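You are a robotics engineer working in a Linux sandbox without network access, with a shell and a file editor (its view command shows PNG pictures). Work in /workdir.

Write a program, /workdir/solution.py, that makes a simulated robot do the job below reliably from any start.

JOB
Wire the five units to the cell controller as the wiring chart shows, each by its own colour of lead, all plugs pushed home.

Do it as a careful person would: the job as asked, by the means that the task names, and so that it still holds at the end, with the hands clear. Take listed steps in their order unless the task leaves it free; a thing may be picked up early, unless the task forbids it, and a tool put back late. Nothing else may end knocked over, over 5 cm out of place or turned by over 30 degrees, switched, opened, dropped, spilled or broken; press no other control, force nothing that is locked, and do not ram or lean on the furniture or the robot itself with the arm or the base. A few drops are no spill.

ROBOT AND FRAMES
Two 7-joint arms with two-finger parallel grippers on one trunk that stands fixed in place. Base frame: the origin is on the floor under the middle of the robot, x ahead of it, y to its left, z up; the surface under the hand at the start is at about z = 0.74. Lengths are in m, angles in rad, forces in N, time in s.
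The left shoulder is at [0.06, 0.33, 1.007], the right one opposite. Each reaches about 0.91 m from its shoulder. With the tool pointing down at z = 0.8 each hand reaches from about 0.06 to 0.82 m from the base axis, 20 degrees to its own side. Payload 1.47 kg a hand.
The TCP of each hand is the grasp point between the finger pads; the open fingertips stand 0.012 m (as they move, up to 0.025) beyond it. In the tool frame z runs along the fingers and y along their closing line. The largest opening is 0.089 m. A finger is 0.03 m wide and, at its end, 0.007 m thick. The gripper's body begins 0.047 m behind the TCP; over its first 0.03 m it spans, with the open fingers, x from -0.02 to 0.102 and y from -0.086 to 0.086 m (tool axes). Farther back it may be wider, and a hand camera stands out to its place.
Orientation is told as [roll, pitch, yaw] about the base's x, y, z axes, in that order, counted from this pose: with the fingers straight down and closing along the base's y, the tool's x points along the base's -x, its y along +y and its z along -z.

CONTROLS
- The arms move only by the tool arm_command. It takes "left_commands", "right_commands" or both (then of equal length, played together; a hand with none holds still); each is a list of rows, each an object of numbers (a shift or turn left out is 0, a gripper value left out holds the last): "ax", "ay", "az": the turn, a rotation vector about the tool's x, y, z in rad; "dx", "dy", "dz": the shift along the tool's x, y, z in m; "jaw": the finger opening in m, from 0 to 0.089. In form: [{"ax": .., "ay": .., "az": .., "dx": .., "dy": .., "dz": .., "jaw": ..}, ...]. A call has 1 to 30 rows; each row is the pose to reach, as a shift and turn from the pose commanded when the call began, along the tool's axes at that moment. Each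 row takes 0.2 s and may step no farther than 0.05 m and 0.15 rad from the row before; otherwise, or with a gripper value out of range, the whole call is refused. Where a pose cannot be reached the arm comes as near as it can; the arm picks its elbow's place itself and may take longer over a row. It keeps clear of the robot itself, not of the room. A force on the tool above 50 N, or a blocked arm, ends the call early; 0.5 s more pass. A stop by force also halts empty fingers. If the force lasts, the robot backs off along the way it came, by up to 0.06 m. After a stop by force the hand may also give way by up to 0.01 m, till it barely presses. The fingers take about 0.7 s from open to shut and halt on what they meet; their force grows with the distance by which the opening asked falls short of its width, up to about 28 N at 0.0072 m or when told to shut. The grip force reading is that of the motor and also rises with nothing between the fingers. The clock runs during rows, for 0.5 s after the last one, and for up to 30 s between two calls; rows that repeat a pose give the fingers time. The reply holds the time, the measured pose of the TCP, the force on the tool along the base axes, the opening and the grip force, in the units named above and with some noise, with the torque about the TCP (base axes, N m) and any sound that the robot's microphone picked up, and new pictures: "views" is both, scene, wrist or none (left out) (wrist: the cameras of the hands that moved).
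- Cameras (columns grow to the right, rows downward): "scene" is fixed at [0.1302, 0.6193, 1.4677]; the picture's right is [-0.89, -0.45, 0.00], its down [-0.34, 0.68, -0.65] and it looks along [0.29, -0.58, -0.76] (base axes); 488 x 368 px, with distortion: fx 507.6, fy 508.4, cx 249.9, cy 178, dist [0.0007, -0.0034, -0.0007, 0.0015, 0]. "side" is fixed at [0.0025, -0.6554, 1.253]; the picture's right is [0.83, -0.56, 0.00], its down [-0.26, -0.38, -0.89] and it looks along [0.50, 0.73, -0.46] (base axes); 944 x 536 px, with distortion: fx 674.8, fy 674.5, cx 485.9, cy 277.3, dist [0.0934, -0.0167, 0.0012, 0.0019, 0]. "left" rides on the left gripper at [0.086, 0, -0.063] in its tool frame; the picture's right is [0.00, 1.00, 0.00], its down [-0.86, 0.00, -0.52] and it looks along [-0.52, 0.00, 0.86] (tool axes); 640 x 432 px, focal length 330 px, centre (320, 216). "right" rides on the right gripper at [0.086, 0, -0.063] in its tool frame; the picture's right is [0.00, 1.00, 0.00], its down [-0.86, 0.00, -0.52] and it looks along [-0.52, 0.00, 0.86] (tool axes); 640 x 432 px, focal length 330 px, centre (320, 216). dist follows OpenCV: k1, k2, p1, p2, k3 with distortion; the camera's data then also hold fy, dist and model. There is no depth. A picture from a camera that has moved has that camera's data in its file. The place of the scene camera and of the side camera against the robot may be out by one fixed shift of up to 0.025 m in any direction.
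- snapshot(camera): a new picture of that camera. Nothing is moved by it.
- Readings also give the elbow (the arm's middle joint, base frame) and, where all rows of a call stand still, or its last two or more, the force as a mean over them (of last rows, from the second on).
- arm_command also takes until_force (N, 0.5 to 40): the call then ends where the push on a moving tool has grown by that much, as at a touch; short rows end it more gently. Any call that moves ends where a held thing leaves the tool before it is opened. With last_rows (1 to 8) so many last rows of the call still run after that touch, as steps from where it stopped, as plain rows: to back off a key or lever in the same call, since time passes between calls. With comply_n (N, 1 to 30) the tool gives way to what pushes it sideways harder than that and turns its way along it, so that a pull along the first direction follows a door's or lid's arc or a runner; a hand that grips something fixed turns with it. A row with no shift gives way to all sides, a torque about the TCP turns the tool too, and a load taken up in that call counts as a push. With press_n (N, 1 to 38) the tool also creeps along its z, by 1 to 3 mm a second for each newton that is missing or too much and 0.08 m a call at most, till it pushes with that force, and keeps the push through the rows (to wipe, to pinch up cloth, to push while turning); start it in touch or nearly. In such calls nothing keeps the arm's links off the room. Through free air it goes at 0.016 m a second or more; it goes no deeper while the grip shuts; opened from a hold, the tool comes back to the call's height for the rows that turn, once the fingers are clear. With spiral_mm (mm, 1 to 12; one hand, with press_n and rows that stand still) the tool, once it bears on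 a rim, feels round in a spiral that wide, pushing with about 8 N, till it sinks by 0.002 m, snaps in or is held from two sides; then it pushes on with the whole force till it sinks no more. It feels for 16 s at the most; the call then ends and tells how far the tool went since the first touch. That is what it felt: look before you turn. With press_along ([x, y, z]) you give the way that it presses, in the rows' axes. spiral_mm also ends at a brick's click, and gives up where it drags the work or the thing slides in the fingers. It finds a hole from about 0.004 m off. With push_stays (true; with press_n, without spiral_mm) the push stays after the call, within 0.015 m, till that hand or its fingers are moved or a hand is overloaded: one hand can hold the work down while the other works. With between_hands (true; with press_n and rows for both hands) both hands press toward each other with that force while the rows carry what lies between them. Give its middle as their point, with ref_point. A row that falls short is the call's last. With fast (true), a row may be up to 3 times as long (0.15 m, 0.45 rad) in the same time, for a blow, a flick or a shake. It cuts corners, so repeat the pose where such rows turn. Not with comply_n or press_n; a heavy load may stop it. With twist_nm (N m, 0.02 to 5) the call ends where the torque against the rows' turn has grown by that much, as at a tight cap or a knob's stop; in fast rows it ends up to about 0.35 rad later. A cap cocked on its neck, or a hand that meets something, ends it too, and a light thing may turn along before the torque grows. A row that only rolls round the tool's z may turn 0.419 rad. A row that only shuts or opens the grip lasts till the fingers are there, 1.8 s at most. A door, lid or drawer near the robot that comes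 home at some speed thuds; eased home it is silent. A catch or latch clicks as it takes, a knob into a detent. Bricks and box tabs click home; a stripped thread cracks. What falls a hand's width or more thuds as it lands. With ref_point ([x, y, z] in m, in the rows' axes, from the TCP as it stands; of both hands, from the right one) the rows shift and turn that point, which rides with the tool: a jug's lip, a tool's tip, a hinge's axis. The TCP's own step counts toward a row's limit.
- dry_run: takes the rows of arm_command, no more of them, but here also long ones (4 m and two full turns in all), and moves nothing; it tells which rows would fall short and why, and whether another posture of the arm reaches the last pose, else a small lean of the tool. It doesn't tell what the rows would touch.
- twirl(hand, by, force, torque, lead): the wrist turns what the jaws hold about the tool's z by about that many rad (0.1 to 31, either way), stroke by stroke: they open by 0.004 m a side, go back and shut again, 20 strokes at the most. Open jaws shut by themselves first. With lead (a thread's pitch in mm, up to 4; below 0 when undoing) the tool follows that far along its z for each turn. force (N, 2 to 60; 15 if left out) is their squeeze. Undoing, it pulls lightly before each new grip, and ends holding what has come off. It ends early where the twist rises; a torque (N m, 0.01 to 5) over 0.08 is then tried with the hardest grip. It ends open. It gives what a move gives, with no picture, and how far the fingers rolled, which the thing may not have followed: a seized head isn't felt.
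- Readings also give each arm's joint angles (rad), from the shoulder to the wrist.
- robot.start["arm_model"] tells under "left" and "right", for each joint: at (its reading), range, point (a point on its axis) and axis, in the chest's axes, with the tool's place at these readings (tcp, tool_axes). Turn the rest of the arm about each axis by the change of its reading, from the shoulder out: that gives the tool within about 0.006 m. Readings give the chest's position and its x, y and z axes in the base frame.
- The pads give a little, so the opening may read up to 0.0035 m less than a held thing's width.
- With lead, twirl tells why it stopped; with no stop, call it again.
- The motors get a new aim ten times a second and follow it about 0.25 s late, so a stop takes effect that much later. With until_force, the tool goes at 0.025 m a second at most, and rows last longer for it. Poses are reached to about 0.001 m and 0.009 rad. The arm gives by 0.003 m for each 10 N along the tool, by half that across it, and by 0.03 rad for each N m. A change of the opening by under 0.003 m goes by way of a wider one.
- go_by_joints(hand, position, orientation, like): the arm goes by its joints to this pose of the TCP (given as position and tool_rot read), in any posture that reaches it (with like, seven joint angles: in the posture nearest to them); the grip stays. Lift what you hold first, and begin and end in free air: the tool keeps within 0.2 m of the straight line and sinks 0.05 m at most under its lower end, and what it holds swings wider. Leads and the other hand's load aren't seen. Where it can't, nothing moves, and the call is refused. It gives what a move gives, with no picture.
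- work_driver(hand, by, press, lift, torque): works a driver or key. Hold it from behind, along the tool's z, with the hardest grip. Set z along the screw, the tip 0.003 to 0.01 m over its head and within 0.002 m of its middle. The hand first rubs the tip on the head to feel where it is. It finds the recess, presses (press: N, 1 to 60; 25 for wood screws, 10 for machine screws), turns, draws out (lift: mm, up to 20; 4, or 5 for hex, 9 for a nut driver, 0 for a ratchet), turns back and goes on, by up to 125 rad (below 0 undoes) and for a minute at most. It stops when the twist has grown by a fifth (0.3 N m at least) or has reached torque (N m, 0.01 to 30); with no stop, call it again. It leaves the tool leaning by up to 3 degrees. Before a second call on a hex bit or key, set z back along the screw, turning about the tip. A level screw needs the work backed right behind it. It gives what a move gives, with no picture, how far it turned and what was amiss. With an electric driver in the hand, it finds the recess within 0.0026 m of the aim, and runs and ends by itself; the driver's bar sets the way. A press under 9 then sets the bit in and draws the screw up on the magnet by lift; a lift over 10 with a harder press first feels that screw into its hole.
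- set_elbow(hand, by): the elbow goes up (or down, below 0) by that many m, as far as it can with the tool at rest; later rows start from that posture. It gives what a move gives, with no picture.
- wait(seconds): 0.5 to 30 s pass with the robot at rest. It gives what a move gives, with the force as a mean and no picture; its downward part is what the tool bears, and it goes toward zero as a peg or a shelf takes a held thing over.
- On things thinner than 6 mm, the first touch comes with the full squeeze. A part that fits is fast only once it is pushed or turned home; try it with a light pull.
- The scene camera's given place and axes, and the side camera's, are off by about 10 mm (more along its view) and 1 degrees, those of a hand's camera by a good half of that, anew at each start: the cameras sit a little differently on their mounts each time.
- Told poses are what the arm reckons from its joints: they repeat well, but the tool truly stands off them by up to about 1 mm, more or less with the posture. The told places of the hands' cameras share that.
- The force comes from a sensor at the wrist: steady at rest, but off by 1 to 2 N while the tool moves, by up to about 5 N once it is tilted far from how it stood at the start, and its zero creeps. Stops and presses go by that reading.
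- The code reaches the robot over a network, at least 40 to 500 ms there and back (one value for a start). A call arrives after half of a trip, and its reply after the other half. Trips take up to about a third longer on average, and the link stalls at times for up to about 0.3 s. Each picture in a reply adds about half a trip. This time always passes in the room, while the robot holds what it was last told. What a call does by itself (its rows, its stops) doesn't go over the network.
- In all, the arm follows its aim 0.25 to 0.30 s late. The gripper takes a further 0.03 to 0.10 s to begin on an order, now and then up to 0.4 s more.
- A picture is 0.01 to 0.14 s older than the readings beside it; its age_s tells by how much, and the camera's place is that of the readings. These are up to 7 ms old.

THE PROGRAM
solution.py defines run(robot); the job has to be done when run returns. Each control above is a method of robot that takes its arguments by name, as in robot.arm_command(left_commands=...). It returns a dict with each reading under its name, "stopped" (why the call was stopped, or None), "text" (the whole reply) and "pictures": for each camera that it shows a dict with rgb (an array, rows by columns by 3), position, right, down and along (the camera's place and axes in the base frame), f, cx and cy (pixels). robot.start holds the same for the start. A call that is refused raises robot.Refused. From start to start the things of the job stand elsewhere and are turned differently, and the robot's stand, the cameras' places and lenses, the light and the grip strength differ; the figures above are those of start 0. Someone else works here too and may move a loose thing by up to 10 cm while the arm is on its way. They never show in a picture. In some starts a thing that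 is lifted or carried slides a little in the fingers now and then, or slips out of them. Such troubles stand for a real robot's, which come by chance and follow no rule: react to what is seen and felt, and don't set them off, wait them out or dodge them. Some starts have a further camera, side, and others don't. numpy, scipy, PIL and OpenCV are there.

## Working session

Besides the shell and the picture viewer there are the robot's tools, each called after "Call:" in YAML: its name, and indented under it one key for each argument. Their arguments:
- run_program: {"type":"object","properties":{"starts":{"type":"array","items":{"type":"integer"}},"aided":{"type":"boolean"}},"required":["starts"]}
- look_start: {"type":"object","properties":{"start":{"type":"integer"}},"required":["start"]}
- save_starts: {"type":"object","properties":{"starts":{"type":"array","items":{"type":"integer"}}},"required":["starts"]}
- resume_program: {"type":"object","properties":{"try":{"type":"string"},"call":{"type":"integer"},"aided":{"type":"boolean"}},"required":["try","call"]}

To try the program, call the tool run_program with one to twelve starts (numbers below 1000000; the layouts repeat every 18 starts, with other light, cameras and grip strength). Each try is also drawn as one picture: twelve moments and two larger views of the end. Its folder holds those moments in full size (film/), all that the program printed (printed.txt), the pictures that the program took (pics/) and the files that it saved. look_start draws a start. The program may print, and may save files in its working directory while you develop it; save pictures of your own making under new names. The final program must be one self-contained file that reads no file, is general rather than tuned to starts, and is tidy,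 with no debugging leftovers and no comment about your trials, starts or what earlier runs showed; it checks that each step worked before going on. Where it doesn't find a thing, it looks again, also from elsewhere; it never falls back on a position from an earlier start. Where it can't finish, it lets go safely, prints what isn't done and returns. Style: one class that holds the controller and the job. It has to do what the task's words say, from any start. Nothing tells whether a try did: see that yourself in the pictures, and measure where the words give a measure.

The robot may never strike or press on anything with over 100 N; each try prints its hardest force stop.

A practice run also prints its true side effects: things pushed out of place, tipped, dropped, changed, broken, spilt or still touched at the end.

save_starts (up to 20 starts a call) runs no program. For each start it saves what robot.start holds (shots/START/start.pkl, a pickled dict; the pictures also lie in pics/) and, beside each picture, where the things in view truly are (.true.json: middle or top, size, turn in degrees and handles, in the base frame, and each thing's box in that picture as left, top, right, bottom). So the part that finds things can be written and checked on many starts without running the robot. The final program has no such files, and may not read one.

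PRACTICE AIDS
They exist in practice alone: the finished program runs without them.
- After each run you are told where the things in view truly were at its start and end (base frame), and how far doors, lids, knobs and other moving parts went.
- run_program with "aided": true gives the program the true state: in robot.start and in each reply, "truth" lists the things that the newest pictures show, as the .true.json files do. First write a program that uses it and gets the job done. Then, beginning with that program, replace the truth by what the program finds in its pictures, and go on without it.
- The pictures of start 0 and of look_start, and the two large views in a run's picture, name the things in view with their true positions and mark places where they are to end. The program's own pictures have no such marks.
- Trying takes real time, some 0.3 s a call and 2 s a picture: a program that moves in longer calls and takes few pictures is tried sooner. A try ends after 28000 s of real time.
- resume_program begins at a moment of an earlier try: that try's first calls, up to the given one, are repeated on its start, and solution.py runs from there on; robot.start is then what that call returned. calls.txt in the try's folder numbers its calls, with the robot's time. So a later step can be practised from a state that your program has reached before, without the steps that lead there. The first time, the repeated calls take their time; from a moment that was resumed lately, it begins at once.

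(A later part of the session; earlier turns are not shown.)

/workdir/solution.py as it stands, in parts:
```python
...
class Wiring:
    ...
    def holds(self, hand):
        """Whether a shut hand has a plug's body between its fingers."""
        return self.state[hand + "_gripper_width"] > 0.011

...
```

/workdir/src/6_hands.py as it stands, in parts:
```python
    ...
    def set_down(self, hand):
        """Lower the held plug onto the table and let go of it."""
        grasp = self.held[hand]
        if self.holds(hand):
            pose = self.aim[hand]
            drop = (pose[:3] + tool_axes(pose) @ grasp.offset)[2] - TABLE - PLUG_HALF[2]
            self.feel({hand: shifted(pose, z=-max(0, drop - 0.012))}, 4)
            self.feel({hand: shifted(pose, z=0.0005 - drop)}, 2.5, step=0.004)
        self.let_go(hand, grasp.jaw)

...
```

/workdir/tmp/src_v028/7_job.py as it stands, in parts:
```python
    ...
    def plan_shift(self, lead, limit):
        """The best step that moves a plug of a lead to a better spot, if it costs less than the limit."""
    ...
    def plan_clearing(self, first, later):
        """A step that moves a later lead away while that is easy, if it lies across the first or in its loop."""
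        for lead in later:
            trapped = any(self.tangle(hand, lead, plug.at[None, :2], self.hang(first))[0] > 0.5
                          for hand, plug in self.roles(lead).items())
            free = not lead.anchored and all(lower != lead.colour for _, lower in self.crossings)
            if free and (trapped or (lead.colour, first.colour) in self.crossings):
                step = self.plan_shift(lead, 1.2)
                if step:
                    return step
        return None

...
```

View /workdir/tmp/a.png

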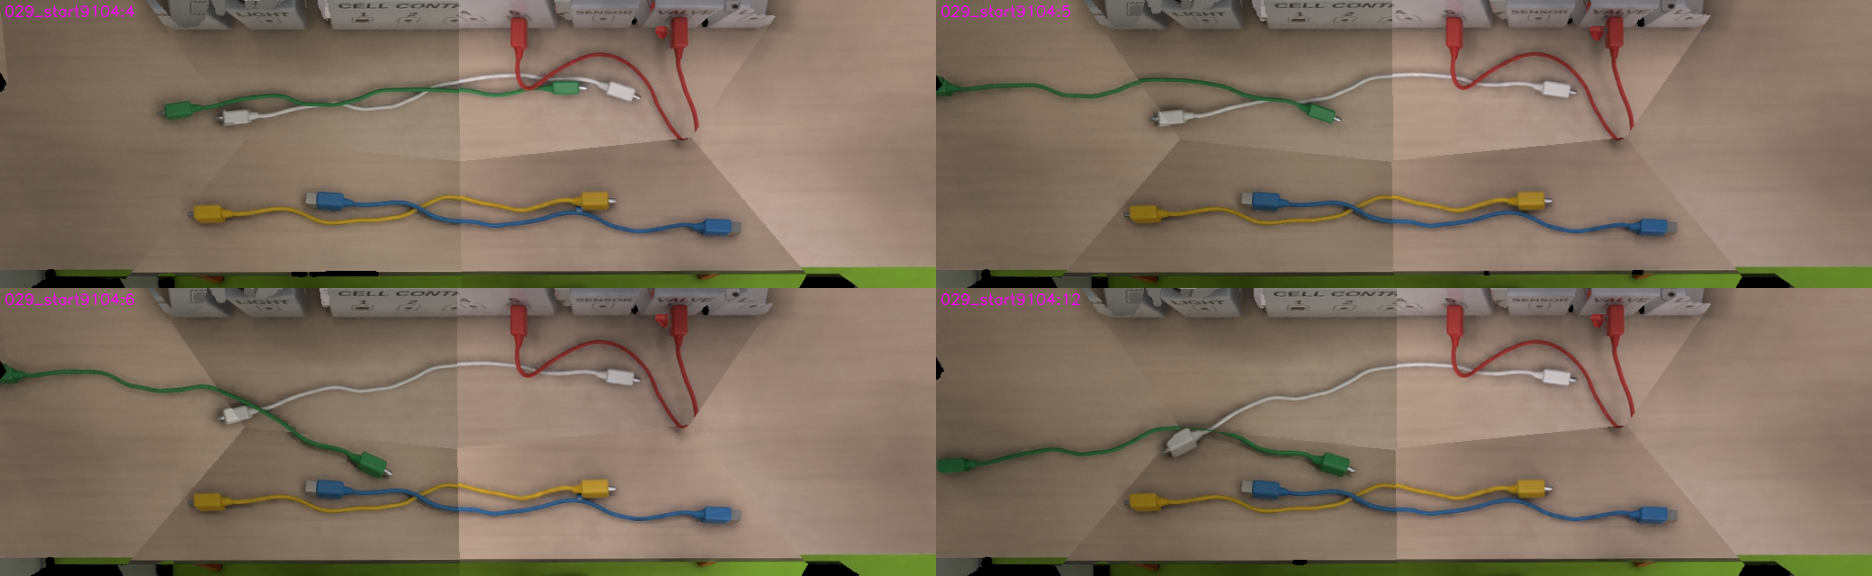

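```bash
cd /workdir && grep -c REFUSED runs/02*/log.txt | grep -v ':0'; awk '/== t464/,/== t5/' runs/026_start8109/log.txt | cut -c1-420 | sed -n 1,22p
```

```text
runs/022_start52018/log.txt:1
== t464 shift red left end roll -0 lean 0.35 cost 0.12 r(179,156,7 h99 p0) to >(235,520,7 h9 p0) 0.32
   #282 t472.9 r(0.3543 -0.5282 0.9496|0.00 0.01 -0.80)F[0.2, 0.1, 0.3] w0.0889 J0.8,-0.9,-1.0,2.3,-0.8,1.5,-2.2   
   #283 t474.8 l(0.2193 0.4924 0.9597|-0.00 -0.00 0.15)F[-0.2, 0.2, -0.3] w0.0889 J0.8,-1.7,-0.7,2.6,-0.9,2.1,-2.6 {'hand': 'left'}  
   #284 t477.5 l(0.3066 0.1334 0.8794|0.01 0.35 0.16)F[0.2, 0.0, -0.2] w0.0396 J1.9,-0.8,-1.3,2.4,-0.5,1.3,-1.9   
   #285 t478.8 l(0.3068 0.1334 0.8313|0.00 0.36 0.16)F[-0.2, 0.3, -0.3] w0.0396 J2.0,-0.8,-1.4,2.5,-0.5,1.2,-2.0   
  SECOND left [-0.5, 0.2, 0.0]
   #287 t480.4 l(0.2789 0.1295 0.7893|0.01 0.36 0.16)F[-0.1, 0.3, -0.4] w0.0396 J2.0,-0.7,-1.5,2.6,-0.6,1.0,-1.9   
   #288 t482.2 l(0.2781 0.1296 0.7652|0.00 0.36 0.16)F[-0.2, 0.2, -0.3] w0.0396 J2.1,-0.7,-1.6,2.6,-0.6,0.9,-1.9 {'until_force': 6}  
   #289 t483.7 l(0.2773 0.1291 0.7516|0.00 0.36 0.16)F[0.0, 0.4, 1.1] w0.0396 J2.2,-0.7,-1.7,2.6,-0.7,0.9,-1.9 {'until_force': 3.5}  
   #290 t485.2 l(0.2771 0.1286 0.7523|0.00 0.36 0.16)F[-0.4, -0.7, 2.2] w0.0299 J2.2,-0.7,-1.7,2.6,-0.7,0.9,-1.9   
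  TAKE left True 0.0299 [0.0, 0.0, 0.0039]
   #291 t486.7 l(0.2799 0.1296 0.7599|0.00 0.36 0.16)F[-0.1, 0.2, -0.4] w0.0304 J2.1,-0.7,-1.7,2.6,-0.6,0.9,-1.9 {'until_force': 4} stopped in row 2 (left hand): the force on the tool changed by as much as was asked; the commanded p {'stopped in row 2 (left hand)': "the force on the tool changed by as much as was asked; the commanded pose now lies on the row's line, as far along as the tool got"}
   #292 t487.9 l(0.2846 0.1300 0.7727|0.00 0.35 0.16)F[-0.3, 0.1, -0.6] w0.0304 J2.1,-0.7,-1.6,2.6,-0.6,1.0,-1.9 {'until_force': 4}  
   #293 t488.9 l(0.2846 0.1298 0.7726|0.00 0.35 0.16)F[6.5, -27.2, -1.9] w0.0308 J2.1,-0.7,-1.6,2.6,-0.6,1.0,-1.9 {'until_force': 3} stopped in row 1 (left hand): the force on the tool changed by as much as was asked; the commanded p {'stopped in row 1 (left hand)': "the force on the tool changed by as much as was asked; the commanded pose now lies on the row's line, as far along as the tool got"}
  BLOCKED ['left'] 3 [True]
   #294 t489.7 l(0.2999 0.1130 0.7836|-0.14 0.29 0.07)F[-3.3, 0.4, -2.4] w0.0293 J2.0,-0.8,-1.5,2.6,-0.7,0.9,-2.0 {'until_force': 4} stopped in row 1 (left hand): the force on the tool passed its limit at 125 N (the readings are from {'stopped in row 1 (left hand)': 'the force on the tool passed its limit at 125 N (the readings are from after the stop); the commanded pose is now the measured one'}
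  BLOCKED ['left'] 4 [True]
   #295 t492.3 l(0.2854 0.1312 0.7588|0.05 0.34 0.15)F[-0.1, -0.1, 0.4] w0.0293 J2.2,-0.7,-1.7,2.5,-0.6,1.0,-1.9 {'until_force': 2.5} stopped in row 10 (left hand): the force on the tool changed by as much as was asked; the commanded  {'stopped in row 10 (left hand)': "the force on the tool changed by as much as was asked; the commanded pose now lies on the row's line, as far along as the tool got"}
   #296 t493.9 l(0.2854 0.1313 0.7588|0.06 0.34 0.16)F[-0.1, 0.2, -0.4] w0.0396 J2.2,-0.7,-1.7,2.5,-0.6,1.0,-1.9   
   #297 t495.0 l(0.3086 0.1307 0.8208|0.06 0.34 0.15)F[0.4, 0.3, -0.4] w0.0396 J2.1,-0.7,-1.5,2.4,-0.5,1.2,-2.0   
   #298 t496.1 l(0.2984 0.1301 0.8798|0.06 0.34 0.16)F[-0.2, 0.1, -0.4] w0.0396 J1.9,-0.7,-1.2,2.4,-0.5,1.3,-1.9   
   #299 t499.0 l(0.4153 0.1110 0.9495|0.01 0.45 0.11)F[-0.3, 0.1, -0.3] w0.0889 J2.4,-0.7,-1.6,1.8,-0.4,1.6,-2.1 r(0.4142 -0.1679 0.9509|0.00 0.45 -0.10)F[-0.1, -0.2, 0.1] w0.0889 J2.2,-0.5,-1.7,1.9,-0.2,1.6,-2.4   
```

```bash
cd /workdir && python3 - <<'E'
p='src/6_hands.py'; s=open(p).read()
old='''        """Lower the held plug onto the table and let go of it."""
        grasp = self.held[hand]
        if self.holds(hand):
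'''
new='''        """Lower the held plug onto the table and let go of it; under a hard pull, let go at once."""
        grasp = self.held[hand]
        if self.holds(hand) and np.linalg.norm(self.state[hand + "_force"]) < 15:
'''
assert old in s; open(p,'w').write(s.replace(old,new))
p='src/7_job.py'; s=open(p).read()
old="self.plan_shift(lead, 1.2)"
assert old in s; open(p,'w').write(s.replace(old,"self.plan_shift(lead, 1.2 - 0.3 * sum(lead.shifts.values()))"))
import random
random.seed(5)
print([18*random.randrange(600,50000)+L for L in range(18)])
print([18*random.randrange(600,50000)+L for L in range(18)])
E
grep REFUSED runs/022_start52018/log.txt; ./build.sh && python3 dev/lint.py | grep -v nodoc; cd dev; python3 pl.py 028_start9000 028_start9010 028_start9012 028_start9016:2:0000010001 029_start9104:7:0000001010 | cut -c1-200; cd ..; mkdir -p tmp/src_v030; cp src/*.py tmp/src_v030/; cp solution.py tmp/final_v030.py
```

```text
[745596, 312121, 885836, 433731, 825286, 883607, 779964, 636055, 45008, 560079, 304588, 776369, 71976, 195835, 144356, 449385, 564136, 301679]
[459954, 652231, 131078, 687837, 304924, 26267, 873330, 266461, 492272, 340497, 225586, 470207, 199074, 95665, 174506, 739743, 739186, 535553]
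   #300 go_by_joints REFUSED it found no way there; nothing moved
1256 ../solution.py
[]
028_start9000 5.7 1.0 [] shift yellow right side r0 l0.00 c0.00 (171,-269) to (200,-250) y-1.64 c0.17 ['b(238,238)', 'b(228,-193)', 'g(112,291)', 'g(120,-138)', 'y(170,162)', 'y(171,-269)', 'w(75,271)
028_start9010 5.6 1.1 ['yb'] shift yellow right side r0 l0.00 c0.00 (101,-311) to (200,-310) y-1.60 c0.22 ['b(163,353)', 'b(202,-75)', 'g(59,357)', 'g(40,-72)', 'y(188,108)', 'y(101,-311)', 'w(76,169)
028_start9012 5.3 0.3 ['gr', 'gw', 'gy', 'wy'] shift green right side r0 l0.00 c0.00 (143,-183) to (175,-350) y-1.84 c0.24 ['b(243,330)', 'b(245,-99)', 'g(16,223)', 'g(143,-183)', 'y(85,322)', 'y(14,-
028_start9016:2:0000010001 5.4 0.8 ['yg'] shift yellow left end r-0 l0.35 c0.12 (217,149) to (240,520) y0.07 c0.32 ['b(237,269)', 'b(238,-161)', 'g(146,261)', 'g(205,-164)', 'y(217,149)', 'y(185,-269)
029_start9104:7:0000001010 5.5 0.6 ['by', 'gw'] shift green left side r0 l0.00 c0.00 (98,521) to (95,540) y1.41 c0.01 ['b(194,154)', 'b(222,-274)', 'g(98,521)', 'g(165,107)', 'y(207,287)', 'y(193,-140
```

Call:
run_program:
  starts: [312121,825286,560079,776369,144356,301679,71976,564136,304588,195835,449385,45008]

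```text
start 312121: the program ran to its end; ended at 656 s after 359 calls; force stops 0; side effects: none; picture: runs/030_start312121/film.png
truly, at the start (base frame, m): blue lead middle [0.238, 0.017, 0.743]; blue plug middle [0.242, 0.234, 0.747], turned -1.0 degrees; blue plug middle [0.234, -0.199, 0.747], turned 179.0 degrees; yellow lead middle [0.263, -0.052, 0.743]; yellow plug middle [0.271, 0.163, 0.747], turned -2.0 degrees; yellow plug middle [0.254, -0.266, 0.747], turned 178.0 degrees; green lead middle [0.34, 0.125, 0.743]; green plug middle [0.361, 0.339, 0.747], turned -6.0 degrees; green plug middle [0.318, -0.088, 0.747], turned 174.0 degrees; red lead middle [0.361, -0.041, 0.743]; red plug middle [0.365, 0.173, 0.747], turned -1.0 degrees; red plug middle [0.358, -0.256, 0.747], turned 179.0 degrees; white lead middle [0.423, -0.064, 0.743]; white plug middle [0.404, 0.15, 0.747], turned 5.0 degrees; white plug middle [0.441, -0.278, 0.747], turned -175.0 degrees; wiring chart middle [0.707, -0.018, 0.873], turned -82.0 degrees
truly, at the end (base frame, m): blue lead middle [0.333, 0.184, 0.762]; blue plug middle [0.441, 0.27, 0.781], turned -90.0 degrees; blue plug middle [0.441, 0.092, 0.781], turned -90.0 degrees; yellow lead middle [0.334, 0.095, 0.762]; yellow plug middle [0.439, 0.185, 0.781], turned -90.0 degrees; yellow plug middle [0.439, 0.0, 0.781], turned -90.0 degrees; green lead middle [0.338, -0.063, 0.765]; green plug middle [0.439, 0.046, 0.781], turned -90.0 degrees; green plug middle [0.44, -0.175, 0.781], turned -90.0 degrees; red lead middle [0.335, -0.17, 0.759]; red plug middle [0.439, -0.092, 0.781], turned -90.0 degrees; red plug middle [0.44, -0.25, 0.78], turned -90.0 degrees; white lead middle [0.351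, -0.186, 0.763]; white plug middle [0.44, -0.046, 0.78], turned -89.0 degrees; white plug middle [0.439, -0.324, 0.78], turned -92.0 degrees
All leads are wired as the chart shows.

start 825286: the program ran to its end; ended at 777 s after 393 calls; force stops 0; side effects: none; picture: runs/030_start825286/film.png
truly, at the start (base frame, m): blue lead middle [0.324, -0.003, 0.743]; blue plug middle [0.331, 0.214, 0.747], turned -2.0 degrees; blue plug middle [0.317, -0.219, 0.747], turned 178.0 degrees; yellow lead middle [0.364, -0.012, 0.743]; yellow plug middle [0.368, 0.203, 0.747], turned -1.0 degrees; yellow plug middle [0.36, -0.226, 0.747], turned 179.0 degrees; green lead middle [0.53, 0.087, 0.743]; green plug middle [0.522, 0.302, 0.747], turned 2.0 degrees; green plug middle [0.539, -0.127, 0.747], turned -178.0 degrees; red lead middle [0.486, -0.132, 0.743]; red plug middle [0.419, 0.072, 0.747], turned 23.0 degrees; red plug middle [0.53, -0.342, 0.747], turned -170.0 degrees; white lead middle [0.488, -0.018, 0.743]; white plug middle [0.439, 0.191, 0.747], turned 14.0 degrees; white plug middle [0.542, -0.226, 0.747], turned -166.0 degrees; wiring chart middle [0.822, 0.072, 0.873], turned -86.0 degrees
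truly, at the end (base frame, m): blue lead middle [0.433, 0.134, 0.762]; blue plug middle [0.541, 0.221, 0.781], turned -91.0 degrees; blue plug middle [0.541, 0.042, 0.78], turned -90.0 degrees; yellow lead middle [0.434, 0.045, 0.762]; yellow plug middle [0.539, 0.135, 0.781], turned -90.0 degrees; yellow plug middle [0.539, -0.05, 0.781], turned -90.0 degrees; green lead middle [0.438, -0.113, 0.766]; green plug middle [0.539, -0.004, 0.781], turned -90.0 degrees; green plug middle [0.54, -0.225, 0.781], turned -90.0 degrees; red lead middle [0.432, -0.213, 0.761]; red plug middle [0.54, -0.142, 0.781], turned -90.0 degrees; red plug middle [0.54, -0.3, 0.781], turned -90.0 degrees; white lead middle [0.45, -0.236, 0.766]; white plug middle [0.539, -0.096, 0.78], turned -89.0 degrees; white plug middle [0.54, -0.374, 0.78], turned -91.0 degrees
All leads are wired as the chart shows.

start 560079: the program ran to its end; ended at 517 s after 309 calls; force stops 0; side effects: none; picture: runs/030_start560079/film.png
truly, at the start (base frame, m): blue lead middle [0.27, 0.124, 0.743]; blue plug middle [0.305, 0.337, 0.747], turned -9.0 degrees; blue plug middle [0.236, -0.089, 0.747], turned 175.0 degrees; yellow lead middle [0.245, -0.083, 0.745]; yellow plug middle [0.212, 0.127, 0.747], turned 20.0 degrees; yellow plug middle [0.238, -0.297, 0.747], turned 176.0 degrees; green lead middle [0.417, -0.065, 0.743]; green plug middle [0.436, 0.148, 0.747], turned -4.0 degrees; green plug middle [0.397, -0.279, 0.747], turned 179.0 degrees; red lead middle [0.355, 0.061, 0.743]; red plug middle [0.363, 0.276, 0.747], turned -2.0 degrees; red plug middle [0.347, -0.153, 0.747], turned 178.0 degrees; white lead middle [0.404, -0.122, 0.745]; white plug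 middle [0.384, 0.09, 0.747], turned -2.0 degrees; white plug middle [0.445, -0.333, 0.747], turned -169.0 degrees; wiring chart middle [0.706, 0.019, 0.873], turned -83.0 degrees
truly, at the end (base frame, m): blue lead middle [0.333, 0.183, 0.762]; blue plug middle [0.441, 0.27, 0.78], turned -90.0 degrees; blue plug middle [0.441, 0.092, 0.78], turned -90.0 degrees; yellow lead middle [0.334, 0.095, 0.762]; yellow plug middle [0.439, 0.185, 0.781], turned -90.0 degrees; yellow plug middle [0.44, 0.0, 0.781], turned -90.0 degrees; green lead middle [0.339, -0.062, 0.76]; green plug middle [0.439, 0.046, 0.781], turned -90.0 degrees; green plug middle [0.44, -0.175, 0.78], turned -90.0 degrees; red lead middle [0.334, -0.168, 0.762]; red plug middle [0.439, -0.092, 0.781], turned -91.0 degrees; red plug middle [0.439, -0.25, 0.781], turned -90.0 degrees; white lead middle [0.349, -0.186, 0.766]; white plug middle [0.439, -0.047, 0.78], turned -89.0 degrees; white plug middle [0.439, -0.324, 0.78], turned -92.0 degrees
All leads are wired as the chart shows.

start 776369: the program ran to its end; ended at 708 s after 388 calls; force stops 0; side effects: none; picture: runs/030_start776369/film.png
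truly, at the start (base frame, m): blue lead middle [0.296, 0.164, 0.743]; blue plug middle [0.307, 0.381, 0.747], turned 2.0 degrees; blue plug middle [0.28, -0.052, 0.747], turned 177.0 degrees; yellow lead middle [0.315, 0.083, 0.743]; yellow plug middle [0.292, 0.297, 0.747], turned 7.0 degrees; yellow plug middle [0.331, -0.132, 0.747], turned -176.0 degrees; green lead middle [0.361, 0.085, 0.743]; green plug middle [0.353, 0.3, 0.747], turned 2.0 degrees; green plug middle [0.369, -0.13, 0.747], turned -178.0 degrees; red lead middle [0.421, -0.041, 0.743]; red plug middle [0.474, 0.167, 0.747], turned -14.0 degrees; red plug middle [0.368, -0.249, 0.747], turned 166.0 degrees; white lead middle [0.483, 0.052, 0.743]; white plug middle [0.495, 0.267, 0.747], turned -3.0 degrees; white plug middle [0.472, -0.162, 0.747], turned 177.0 degrees
truly, at the end (base frame, m): blue lead middle [0.383, 0.234, 0.762]; blue plug middle [0.491, 0.32, 0.781], turned -91.0 degrees; blue plug middle [0.491, 0.142, 0.78], turned -90.0 degrees; yellow lead middle [0.384, 0.145, 0.762]; yellow plug middle [0.489, 0.235, 0.781], turned -90.0 degrees; yellow plug middle [0.489, 0.05, 0.781], turned -90.0 degrees; green lead middle [0.388, -0.013, 0.764]; green plug middle [0.489, 0.096, 0.781], turned -90.0 degrees; green plug middle [0.49, -0.125, 0.78], turned -90.0 degrees; red lead middle [0.381, -0.118, 0.762]; red plug middle [0.489, -0.042, 0.781], turned -90.0 degrees; red plug middle [0.489, -0.2, 0.781], turned -90.0 degrees; white lead middle [0.402, -0.136, 0.762]; white plug middle [0.489, 0.004, 0.781], turned -90.0 degrees; white plug middle [0.49, -0.275, 0.78], turned -90.0 degrees
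All leads are wired as the chart shows.

start 144356: the program ran to its end; ended at 711 s after 386 calls; force stops 0; side effects: none; picture: runs/030_start144356/film.png
truly, at the start (base frame, m): blue lead middle [0.244, -0.087, 0.745]; blue plug middle [0.262, 0.128, 0.748], turned -5.0 degrees; blue plug middle [0.232, -0.303, 0.747], turned 177.0 degrees; yellow lead middle [0.254, 0.046, 0.743]; yellow plug middle [0.248, 0.26, 0.747], turned 2.0 degrees; yellow plug middle [0.261, -0.168, 0.747], turned -179.0 degrees; green lead middle [0.323, 0.099, 0.743]; green plug middle [0.333, 0.311, 0.747], turned -14.0 degrees; green plug middle [0.333, -0.115, 0.747], turned 178.0 degrees; red lead middle [0.44, -0.115, 0.743]; red plug middle [0.447, 0.1, 0.747], turned -2.0 degrees; red plug middle [0.433, -0.329, 0.747], turned 178.0 degrees; white lead middle [0.385, 0.017, 0.743]; white plug middle [0.359, 0.23, 0.747], turned 3.0 degrees; white plug middle [0.421, -0.195, 0.747], turned -170.0 degrees; wiring chart middle [0.69, 0.092, 0.873], turned -86.0 degrees
truly, at the end (base frame, m): blue lead middle [0.333, 0.185, 0.761]; blue plug middle [0.441, 0.27, 0.781], turned -91.0 degrees; blue plug middle [0.441, 0.092, 0.78], turned -90.0 degrees; yellow lead middle [0.334, 0.094, 0.763]; yellow plug middle [0.439, 0.185, 0.781], turned -90.0 degrees; yellow plug middle [0.44, 0.0, 0.78], turned -90.0 degrees; green lead middle [0.339, -0.063, 0.762]; green plug middle [0.439, 0.046, 0.781], turned -90.0 degrees; green plug middle [0.44, -0.175, 0.78], turned -90.0 degrees; red lead middle [0.34, -0.19, 0.761]; red plug middle [0.44, -0.092, 0.78], turned -90.0 degrees; red plug middle [0.44, -0.25, 0.78], turned -90.0 degrees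; white lead middle [0.351, -0.186, 0.767]; white plug middle [0.439, -0.046, 0.78], turned -90.0 degrees; white plug middle [0.439, -0.325, 0.781], turned -91.0 degrees
All leads are wired as the chart shows.

start 301679: the program ran to its end; ended at 588 s after 337 calls; force stops 0; side effects: none; picture: runs/030_start301679/film.png
truly, at the start (base frame, m): blue lead middle [0.281, 0.184, 0.743]; blue plug middle [0.302, 0.399, 0.747], turned -5.0 degrees; blue plug middle [0.263, -0.032, 0.747], turned 176.0 degrees; yellow lead middle [0.295, 0.047, 0.743]; yellow plug middle [0.312, 0.261, 0.747], turned -3.0 degrees; yellow plug middle [0.275, -0.167, 0.747], turned 175.0 degrees; green lead middle [0.475, 0.132, 0.743]; green plug middle [0.458, 0.346, 0.747], turned 1.0 degrees; green plug middle [0.491, -0.082, 0.747], turned -176.0 degrees; red lead middle [0.387, 0.122, 0.743]; red plug middle [0.376, 0.336, 0.747], turned 3.0 degrees; red plug middle [0.398, -0.093, 0.747], turned -178.0 degrees; white lead middle [0.418, 0.045, 0.744]; white plug middle [0.488, 0.247, 0.748], turned -22.0 degrees; white plug middle [0.373, -0.165, 0.747], turned 171.0 degrees
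truly, at the end (base frame, m): blue lead middle [0.383, 0.233, 0.761]; blue plug middle [0.492, 0.32, 0.78], turned -90.0 degrees; blue plug middle [0.491, 0.142, 0.781], turned -90.0 degrees; yellow lead middle [0.384, 0.145, 0.762]; yellow plug middle [0.49, 0.235, 0.78], turned -90.0 degrees; yellow plug middle [0.489, 0.05, 0.781], turned -90.0 degrees; green lead middle [0.388, -0.013, 0.765]; green plug middle [0.49, 0.096, 0.78], turned -90.0 degrees; green plug middle [0.49, -0.125, 0.78], turned -90.0 degrees; red lead middle [0.381, -0.118, 0.761]; red plug middle [0.489, -0.042, 0.781], turned -90.0 degrees; red plug middle [0.49, -0.2, 0.78], turned -90.0 degrees; white lead middle [0.4, -0.136, 0.767]; white plug middle [0.489, 0.004, 0.781], turned -90.0 degrees; white plug middle [0.49, -0.275, 0.781], turned -90.0 degrees
The left hand could not take a green plug.
All leads are wired as the chart shows.

start 71976: the program ran to its end; ended at 1012 s after 471 calls; force stops 0; side effects: none; picture: runs/030_start71976/film.png
truly, at the start (base frame, m): blue lead middle [0.212, 0.087, 0.743]; blue plug middle [0.214, 0.303, 0.747], turned -1.0 degrees; blue plug middle [0.21, -0.13, 0.747], turned 179.0 degrees; yellow lead middle [0.405, 0.081, 0.743]; yellow plug middle [0.371, 0.293, 0.747], turned 13.0 degrees; yellow plug middle [0.44, -0.13, 0.747], turned -169.0 degrees; green lead middle [0.358, -0.003, 0.747]; green plug middle [0.44, 0.194, 0.747], turned -23.0 degrees; green plug middle [0.312, -0.211, 0.747], turned 177.0 degrees; red lead middle [0.351, -0.102, 0.743]; red plug middle [0.365, 0.11, 0.747], turned -9.0 degrees; red plug middle [0.345, -0.316, 0.747], turned 176.0 degrees; white lead middle [0.391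, -0.012, 0.744]; white plug middle [0.409, 0.2, 0.748], turned -17.0 degrees; white plug middle [0.396, -0.226, 0.747], turned 177.0 degrees; wiring chart middle [0.694, 0.028, 0.873], turned -93.0 degrees
truly, at the end (base frame, m): blue lead middle [0.333, 0.184, 0.762]; blue plug middle [0.441, 0.27, 0.781], turned -90.0 degrees; blue plug middle [0.441, 0.092, 0.78], turned -91.0 degrees; yellow lead middle [0.334, 0.095, 0.761]; yellow plug middle [0.44, 0.185, 0.78], turned -90.0 degrees; yellow plug middle [0.44, 0.0, 0.78], turned -90.0 degrees; green lead middle [0.339, -0.062, 0.761]; green plug middle [0.439, 0.046, 0.781], turned -90.0 degrees; green plug middle [0.44, -0.175, 0.78], turned -90.0 degrees; red lead middle [0.331, -0.167, 0.761]; red plug middle [0.439, -0.092, 0.781], turned -91.0 degrees; red plug middle [0.44, -0.25, 0.78], turned -90.0 degrees; white lead middle [0.353, -0.187, 0.759]; white plug middle [0.44, -0.046, 0.78], turned -90.0 degrees; white plug middle [0.44, -0.325, 0.779], turned -90.0 degrees
All leads are wired as the chart shows.

start 564136: the program ran to its end; ended at 628 s after 389 calls; force stops 0; side effects: none; picture: runs/030_start564136/film.png
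truly, at the start (base frame, m): blue lead middle [0.217, 0.026, 0.743]; blue plug middle [0.216, 0.243, 0.747], turned 0.0 degrees; blue plug middle [0.218, -0.19, 0.747], turned -180.0 degrees; yellow lead middle [0.28, -0.088, 0.745]; yellow plug middle [0.238, 0.121, 0.747], turned 15.0 degrees; yellow plug middle [0.271, -0.297, 0.747], turned 163.0 degrees; green lead middle [0.283, 0.02, 0.743]; green plug middle [0.307, 0.233, 0.747], turned -6.0 degrees; green plug middle [0.251, -0.191, 0.747], turned 173.0 degrees; red lead middle [0.364, -0.133, 0.743]; red plug middle [0.367, 0.082, 0.747], turned -1.0 degrees; red plug middle [0.361, -0.348, 0.747], turned 179.0 degrees; white lead middle [0.4, -0.063, 0.743]; white plug middle [0.386, 0.151, 0.747], turned 4.0 degrees; white plug middle [0.414, -0.277, 0.747], turned -176.0 degrees; wiring chart middle [0.714, -0.01, 0.873], turned -77.0 degrees
truly, at the end (base frame, m): blue lead middle [0.333, 0.184, 0.762]; blue plug middle [0.441, 0.27, 0.781], turned -90.0 degrees; blue plug middle [0.441, 0.092, 0.781], turned -90.0 degrees; yellow lead middle [0.334, 0.095, 0.762]; yellow plug middle [0.439, 0.185, 0.781], turned -90.0 degrees; yellow plug middle [0.44, 0.0, 0.78], turned -90.0 degrees; green lead middle [0.338, -0.063, 0.765]; green plug middle [0.439, 0.046, 0.781], turned -90.0 degrees; green plug middle [0.44, -0.175, 0.781], turned -90.0 degrees; red lead middle [0.331, -0.167, 0.762]; red plug middle [0.439, -0.092, 0.781], turned -90.0 degrees; red plug middle [0.439, -0.25, 0.781], turned -90.0 degrees; white lead middle [0.351, -0.185, 0.765]; white plug middle [0.439, -0.046, 0.781], turned -90.0 degrees; white plug middle [0.44, -0.325, 0.78], turned -90.0 degrees
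All leads are wired as the chart shows.

start 304588: the program ran to its end; ended at 710 s after 414 calls; force stops 0; side effects: none; picture: runs/030_start304588/film.png
truly, at the start (base frame, m): blue lead middle [0.372, 0.113, 0.743]; blue plug middle [0.392, 0.329, 0.747], turned -5.0 degrees; blue plug middle [0.352, -0.103, 0.747], turned 175.0 degrees; yellow lead middle [0.41, -0.129, 0.743]; yellow plug middle [0.366, 0.082, 0.747], turned 12.0 degrees; yellow plug middle [0.453, -0.339, 0.747], turned -168.0 degrees; green lead middle [0.506, 0.116, 0.744]; green plug middle [0.495, 0.331, 0.747], turned 3.0 degrees; green plug middle [0.514, -0.098, 0.75], turned -179.0 degrees; red lead middle [0.534, 0.01, 0.743]; red plug middle [0.532, 0.226, 0.747], turned 0.0 degrees; red plug middle [0.535, -0.205, 0.747], turned 179.0 degrees; white lead middle [0.499, -0.07, 0.743]; white plug middle [0.478, 0.144, 0.747], turned 5.0 degrees; white plug middle [0.519, -0.284, 0.747], turned -175.0 degrees
truly, at the end (base frame, m): blue lead middle [0.432, 0.184, 0.763]; blue plug middle [0.541, 0.27, 0.781], turned -90.0 degrees; blue plug middle [0.541, 0.093, 0.78], turned -91.0 degrees; yellow lead middle [0.434, 0.096, 0.761]; yellow plug middle [0.539, 0.185, 0.781], turned -90.0 degrees; yellow plug middle [0.539, 0.0, 0.781], turned -90.0 degrees; green lead middle [0.448, -0.082, 0.763]; green plug middle [0.539, 0.046, 0.78], turned -90.0 degrees; green plug middle [0.539, -0.175, 0.781], turned -89.0 degrees; red lead middle [0.432, -0.168, 0.759]; red plug middle [0.539, -0.092, 0.78], turned -90.0 degrees; red plug middle [0.54, -0.25, 0.78], turned -89.0 degrees; white lead middle [0.452, -0.176, 0.769]; white plug middle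 [0.539, -0.046, 0.781], turned -90.0 degrees; white plug middle [0.54, -0.324, 0.781], turned -91.0 degrees
All leads are wired as the chart shows.

start 195835: the program ran to its end; ended at 690 s after 414 calls; force stops 0; side effects: none; picture: runs/030_start195835/film.png
truly, at the start (base frame, m): blue lead middle [0.224, 0.092, 0.743]; blue plug middle [0.221, 0.308, 0.747], turned 1.0 degrees; blue plug middle [0.226, -0.125, 0.747], turned -179.0 degrees; yellow lead middle [0.269, 0.017, 0.743]; yellow plug middle [0.26, 0.232, 0.747], turned 3.0 degrees; yellow plug middle [0.279, -0.198, 0.747], turned -177.0 degrees; green lead middle [0.33, 0.139, 0.743]; green plug middle [0.332, 0.354, 0.747], turned 0.0 degrees; green plug middle [0.328, -0.075, 0.747], turned 180.0 degrees; red lead middle [0.425, -0.016, 0.743]; red plug middle [0.43, 0.199, 0.747], turned -2.0 degrees; red plug middle [0.411, -0.23, 0.747], turned 177.0 degrees; white lead middle [0.406, 0.132, 0.743]; white plug middle [0.403, 0.346, 0.747], turned 2.0 degrees; white plug middle [0.412, -0.083, 0.747], turned -176.0 degrees; wiring chart middle [0.72, 0.183, 0.873], turned -82.0 degrees
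truly, at the end (base frame, m): blue lead middle [0.333, 0.283, 0.762]; blue plug middle [0.441, 0.37, 0.78], turned -90.0 degrees; blue plug middle [0.441, 0.192, 0.781], turned -90.0 degrees; yellow lead middle [0.334, 0.195, 0.762]; yellow plug middle [0.439, 0.285, 0.781], turned -90.0 degrees; yellow plug middle [0.439, 0.1, 0.781], turned -90.0 degrees; green lead middle [0.338, 0.037, 0.765]; green plug middle [0.439, 0.146, 0.781], turned -90.0 degrees; green plug middle [0.439, -0.075, 0.781], turned -89.0 degrees; red lead middle [0.332, -0.07, 0.76]; red plug middle [0.44, 0.008, 0.78], turned -90.0 degrees; red plug middle [0.44, -0.15, 0.78], turned -89.0 degrees; white lead middle [0.351, -0.085, 0.766]; white plug middle [0.439, 0.054, 0.781], turned -90.0 degrees; white plug middle [0.44, -0.225, 0.78], turned -90.0 degrees
All leads are wired as the chart shows.

start 449385: the program ran to its end; ended at 692 s after 385 calls; force stops 0; side effects: none; picture: runs/030_start449385/film.png
truly, at the start (base frame, m): blue lead middle [0.236, 0.075, 0.743]; blue plug middle [0.24, 0.291, 0.747], turned -1.0 degrees; blue plug middle [0.231, -0.142, 0.747], turned 179.0 degrees; yellow lead middle [0.29, 0.036, 0.743]; yellow plug middle [0.297, 0.251, 0.747], turned -1.0 degrees; yellow plug middle [0.286, -0.179, 0.747], turned 178.0 degrees; green lead middle [0.325, 0.203, 0.743]; green plug middle [0.332, 0.417, 0.747], turned -3.0 degrees; green plug middle [0.342, -0.011, 0.747], turned -170.0 degrees; red lead middle [0.425, 0.181, 0.743]; red plug middle [0.435, 0.396, 0.747], turned -3.0 degrees; red plug middle [0.414, -0.033, 0.747], turned 177.0 degrees; white lead middle [0.374, 0.016, 0.743]; white plug middle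 [0.407, 0.228, 0.747], turned -9.0 degrees; white plug middle [0.341, -0.196, 0.747], turned 171.0 degrees; wiring chart middle [0.756, 0.103, 0.873], turned -94.0 degrees
truly, at the end (base frame, m): blue lead middle [0.333, 0.283, 0.761]; blue plug middle [0.441, 0.37, 0.78], turned -90.0 degrees; blue plug middle [0.441, 0.192, 0.78], turned -90.0 degrees; yellow lead middle [0.334, 0.196, 0.761]; yellow plug middle [0.439, 0.285, 0.781], turned -90.0 degrees; yellow plug middle [0.439, 0.1, 0.781], turned -90.0 degrees; green lead middle [0.339, 0.039, 0.762]; green plug middle [0.44, 0.146, 0.779], turned -90.0 degrees; green plug middle [0.439, -0.075, 0.781], turned -90.0 degrees; red lead middle [0.332, -0.069, 0.761]; red plug middle [0.439, 0.008, 0.781], turned -90.0 degrees; red plug middle [0.44, -0.15, 0.78], turned -90.0 degrees; white lead middle [0.353, -0.086, 0.761]; white plug middle [0.44, 0.054, 0.78], turned -90.0 degrees; white plug middle [0.44, -0.225, 0.781], turned -90.0 degrees
All leads are wired as the chart shows.

start 45008: the program ran to its end; ended at 696 s after 389 calls; force stops 0; side effects: none; picture: runs/030_start45008/film.png
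truly, at the start (base frame, m): blue lead middle [0.232, 0.096, 0.743]; blue plug middle [0.248, 0.312, 0.747], turned -4.0 degrees; blue plug middle [0.216, -0.12, 0.747], turned 176.0 degrees; yellow lead middle [0.346, 0.084, 0.745]; yellow plug middle [0.395, 0.294, 0.747], turned -13.0 degrees; yellow plug middle [0.283, -0.12, 0.747], turned 159.0 degrees; green lead middle [0.313, -0.01, 0.743]; green plug middle [0.32, 0.202, 0.747], turned -8.0 degrees; green plug middle [0.302, -0.222, 0.747], turned 169.0 degrees; red lead middle [0.425, -0.148, 0.743]; red plug middle [0.439, 0.066, 0.747], turned -4.0 degrees; red plug middle [0.41, -0.362, 0.747], turned 176.0 degrees; white lead middle [0.391, -0.033, 0.743]; white plug middle [0.389, 0.182, 0.747], turned 1.0 degrees; white plug middle [0.393, -0.248, 0.747], turned -179.0 degrees; wiring chart middle [0.706, 0.026, 0.873], turned -87.0 degrees
truly, at the end (base frame, m): blue lead middle [0.333, 0.183, 0.763]; blue plug middle [0.441, 0.27, 0.781], turned -90.0 degrees; blue plug middle [0.441, 0.092, 0.78], turned -90.0 degrees; yellow lead middle [0.334, 0.096, 0.761]; yellow plug middle [0.439, 0.185, 0.781], turned -90.0 degrees; yellow plug middle [0.439, 0.0, 0.78], turned -90.0 degrees; green lead middle [0.338, -0.062, 0.767]; green plug middle [0.439, 0.046, 0.781], turned -90.0 degrees; green plug middle [0.44, -0.175, 0.781], turned -90.0 degrees; red lead middle [0.336, -0.168, 0.76]; red plug middle [0.44, -0.092, 0.78], turned -90.0 degrees; red plug middle [0.44, -0.25, 0.78], turned -90.0 degrees; white lead middle [0.35, -0.187, 0.764]; white plug middle [0.439, -0.046, 0.78], turned -89.0 degrees; white plug middle [0.44, -0.324, 0.78], turned -91.0 degrees
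A green plug is pushed again.
All leads are wired as the chart shows.
```

View /workdir/runs/030_start45008/film.png

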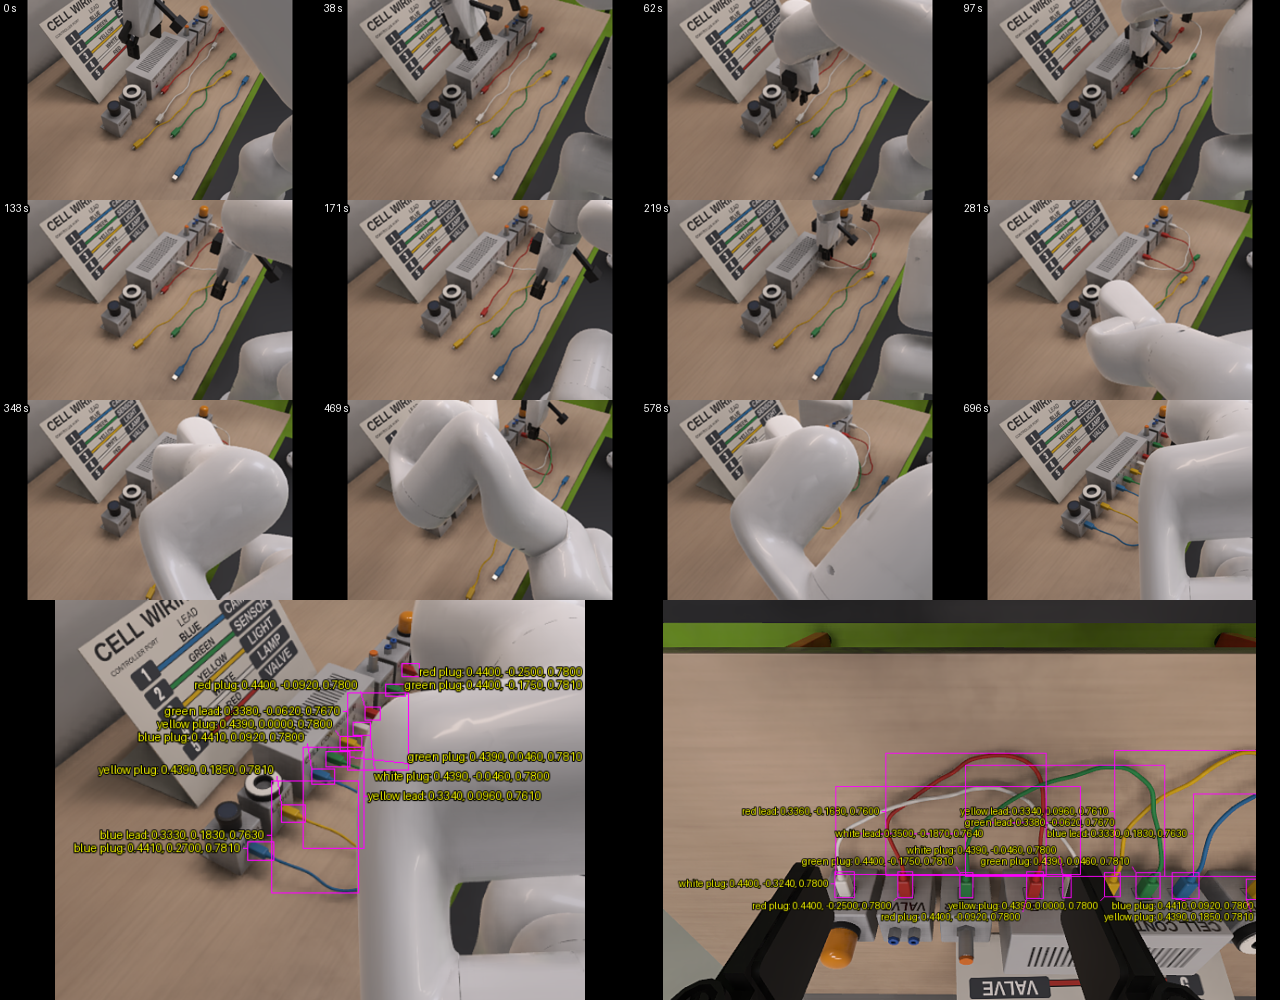

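```bash
cd /workdir && cmp solution.py tmp/final_v030.py && echo same; ls runs/030_start45008; cat runs/030_start301679/printed.txt
```

```text
same
calls.txt
film
film.png
pics
printed.txt
solution.py
The left hand could not take a green plug.
All leads are wired as the chart shows.
```

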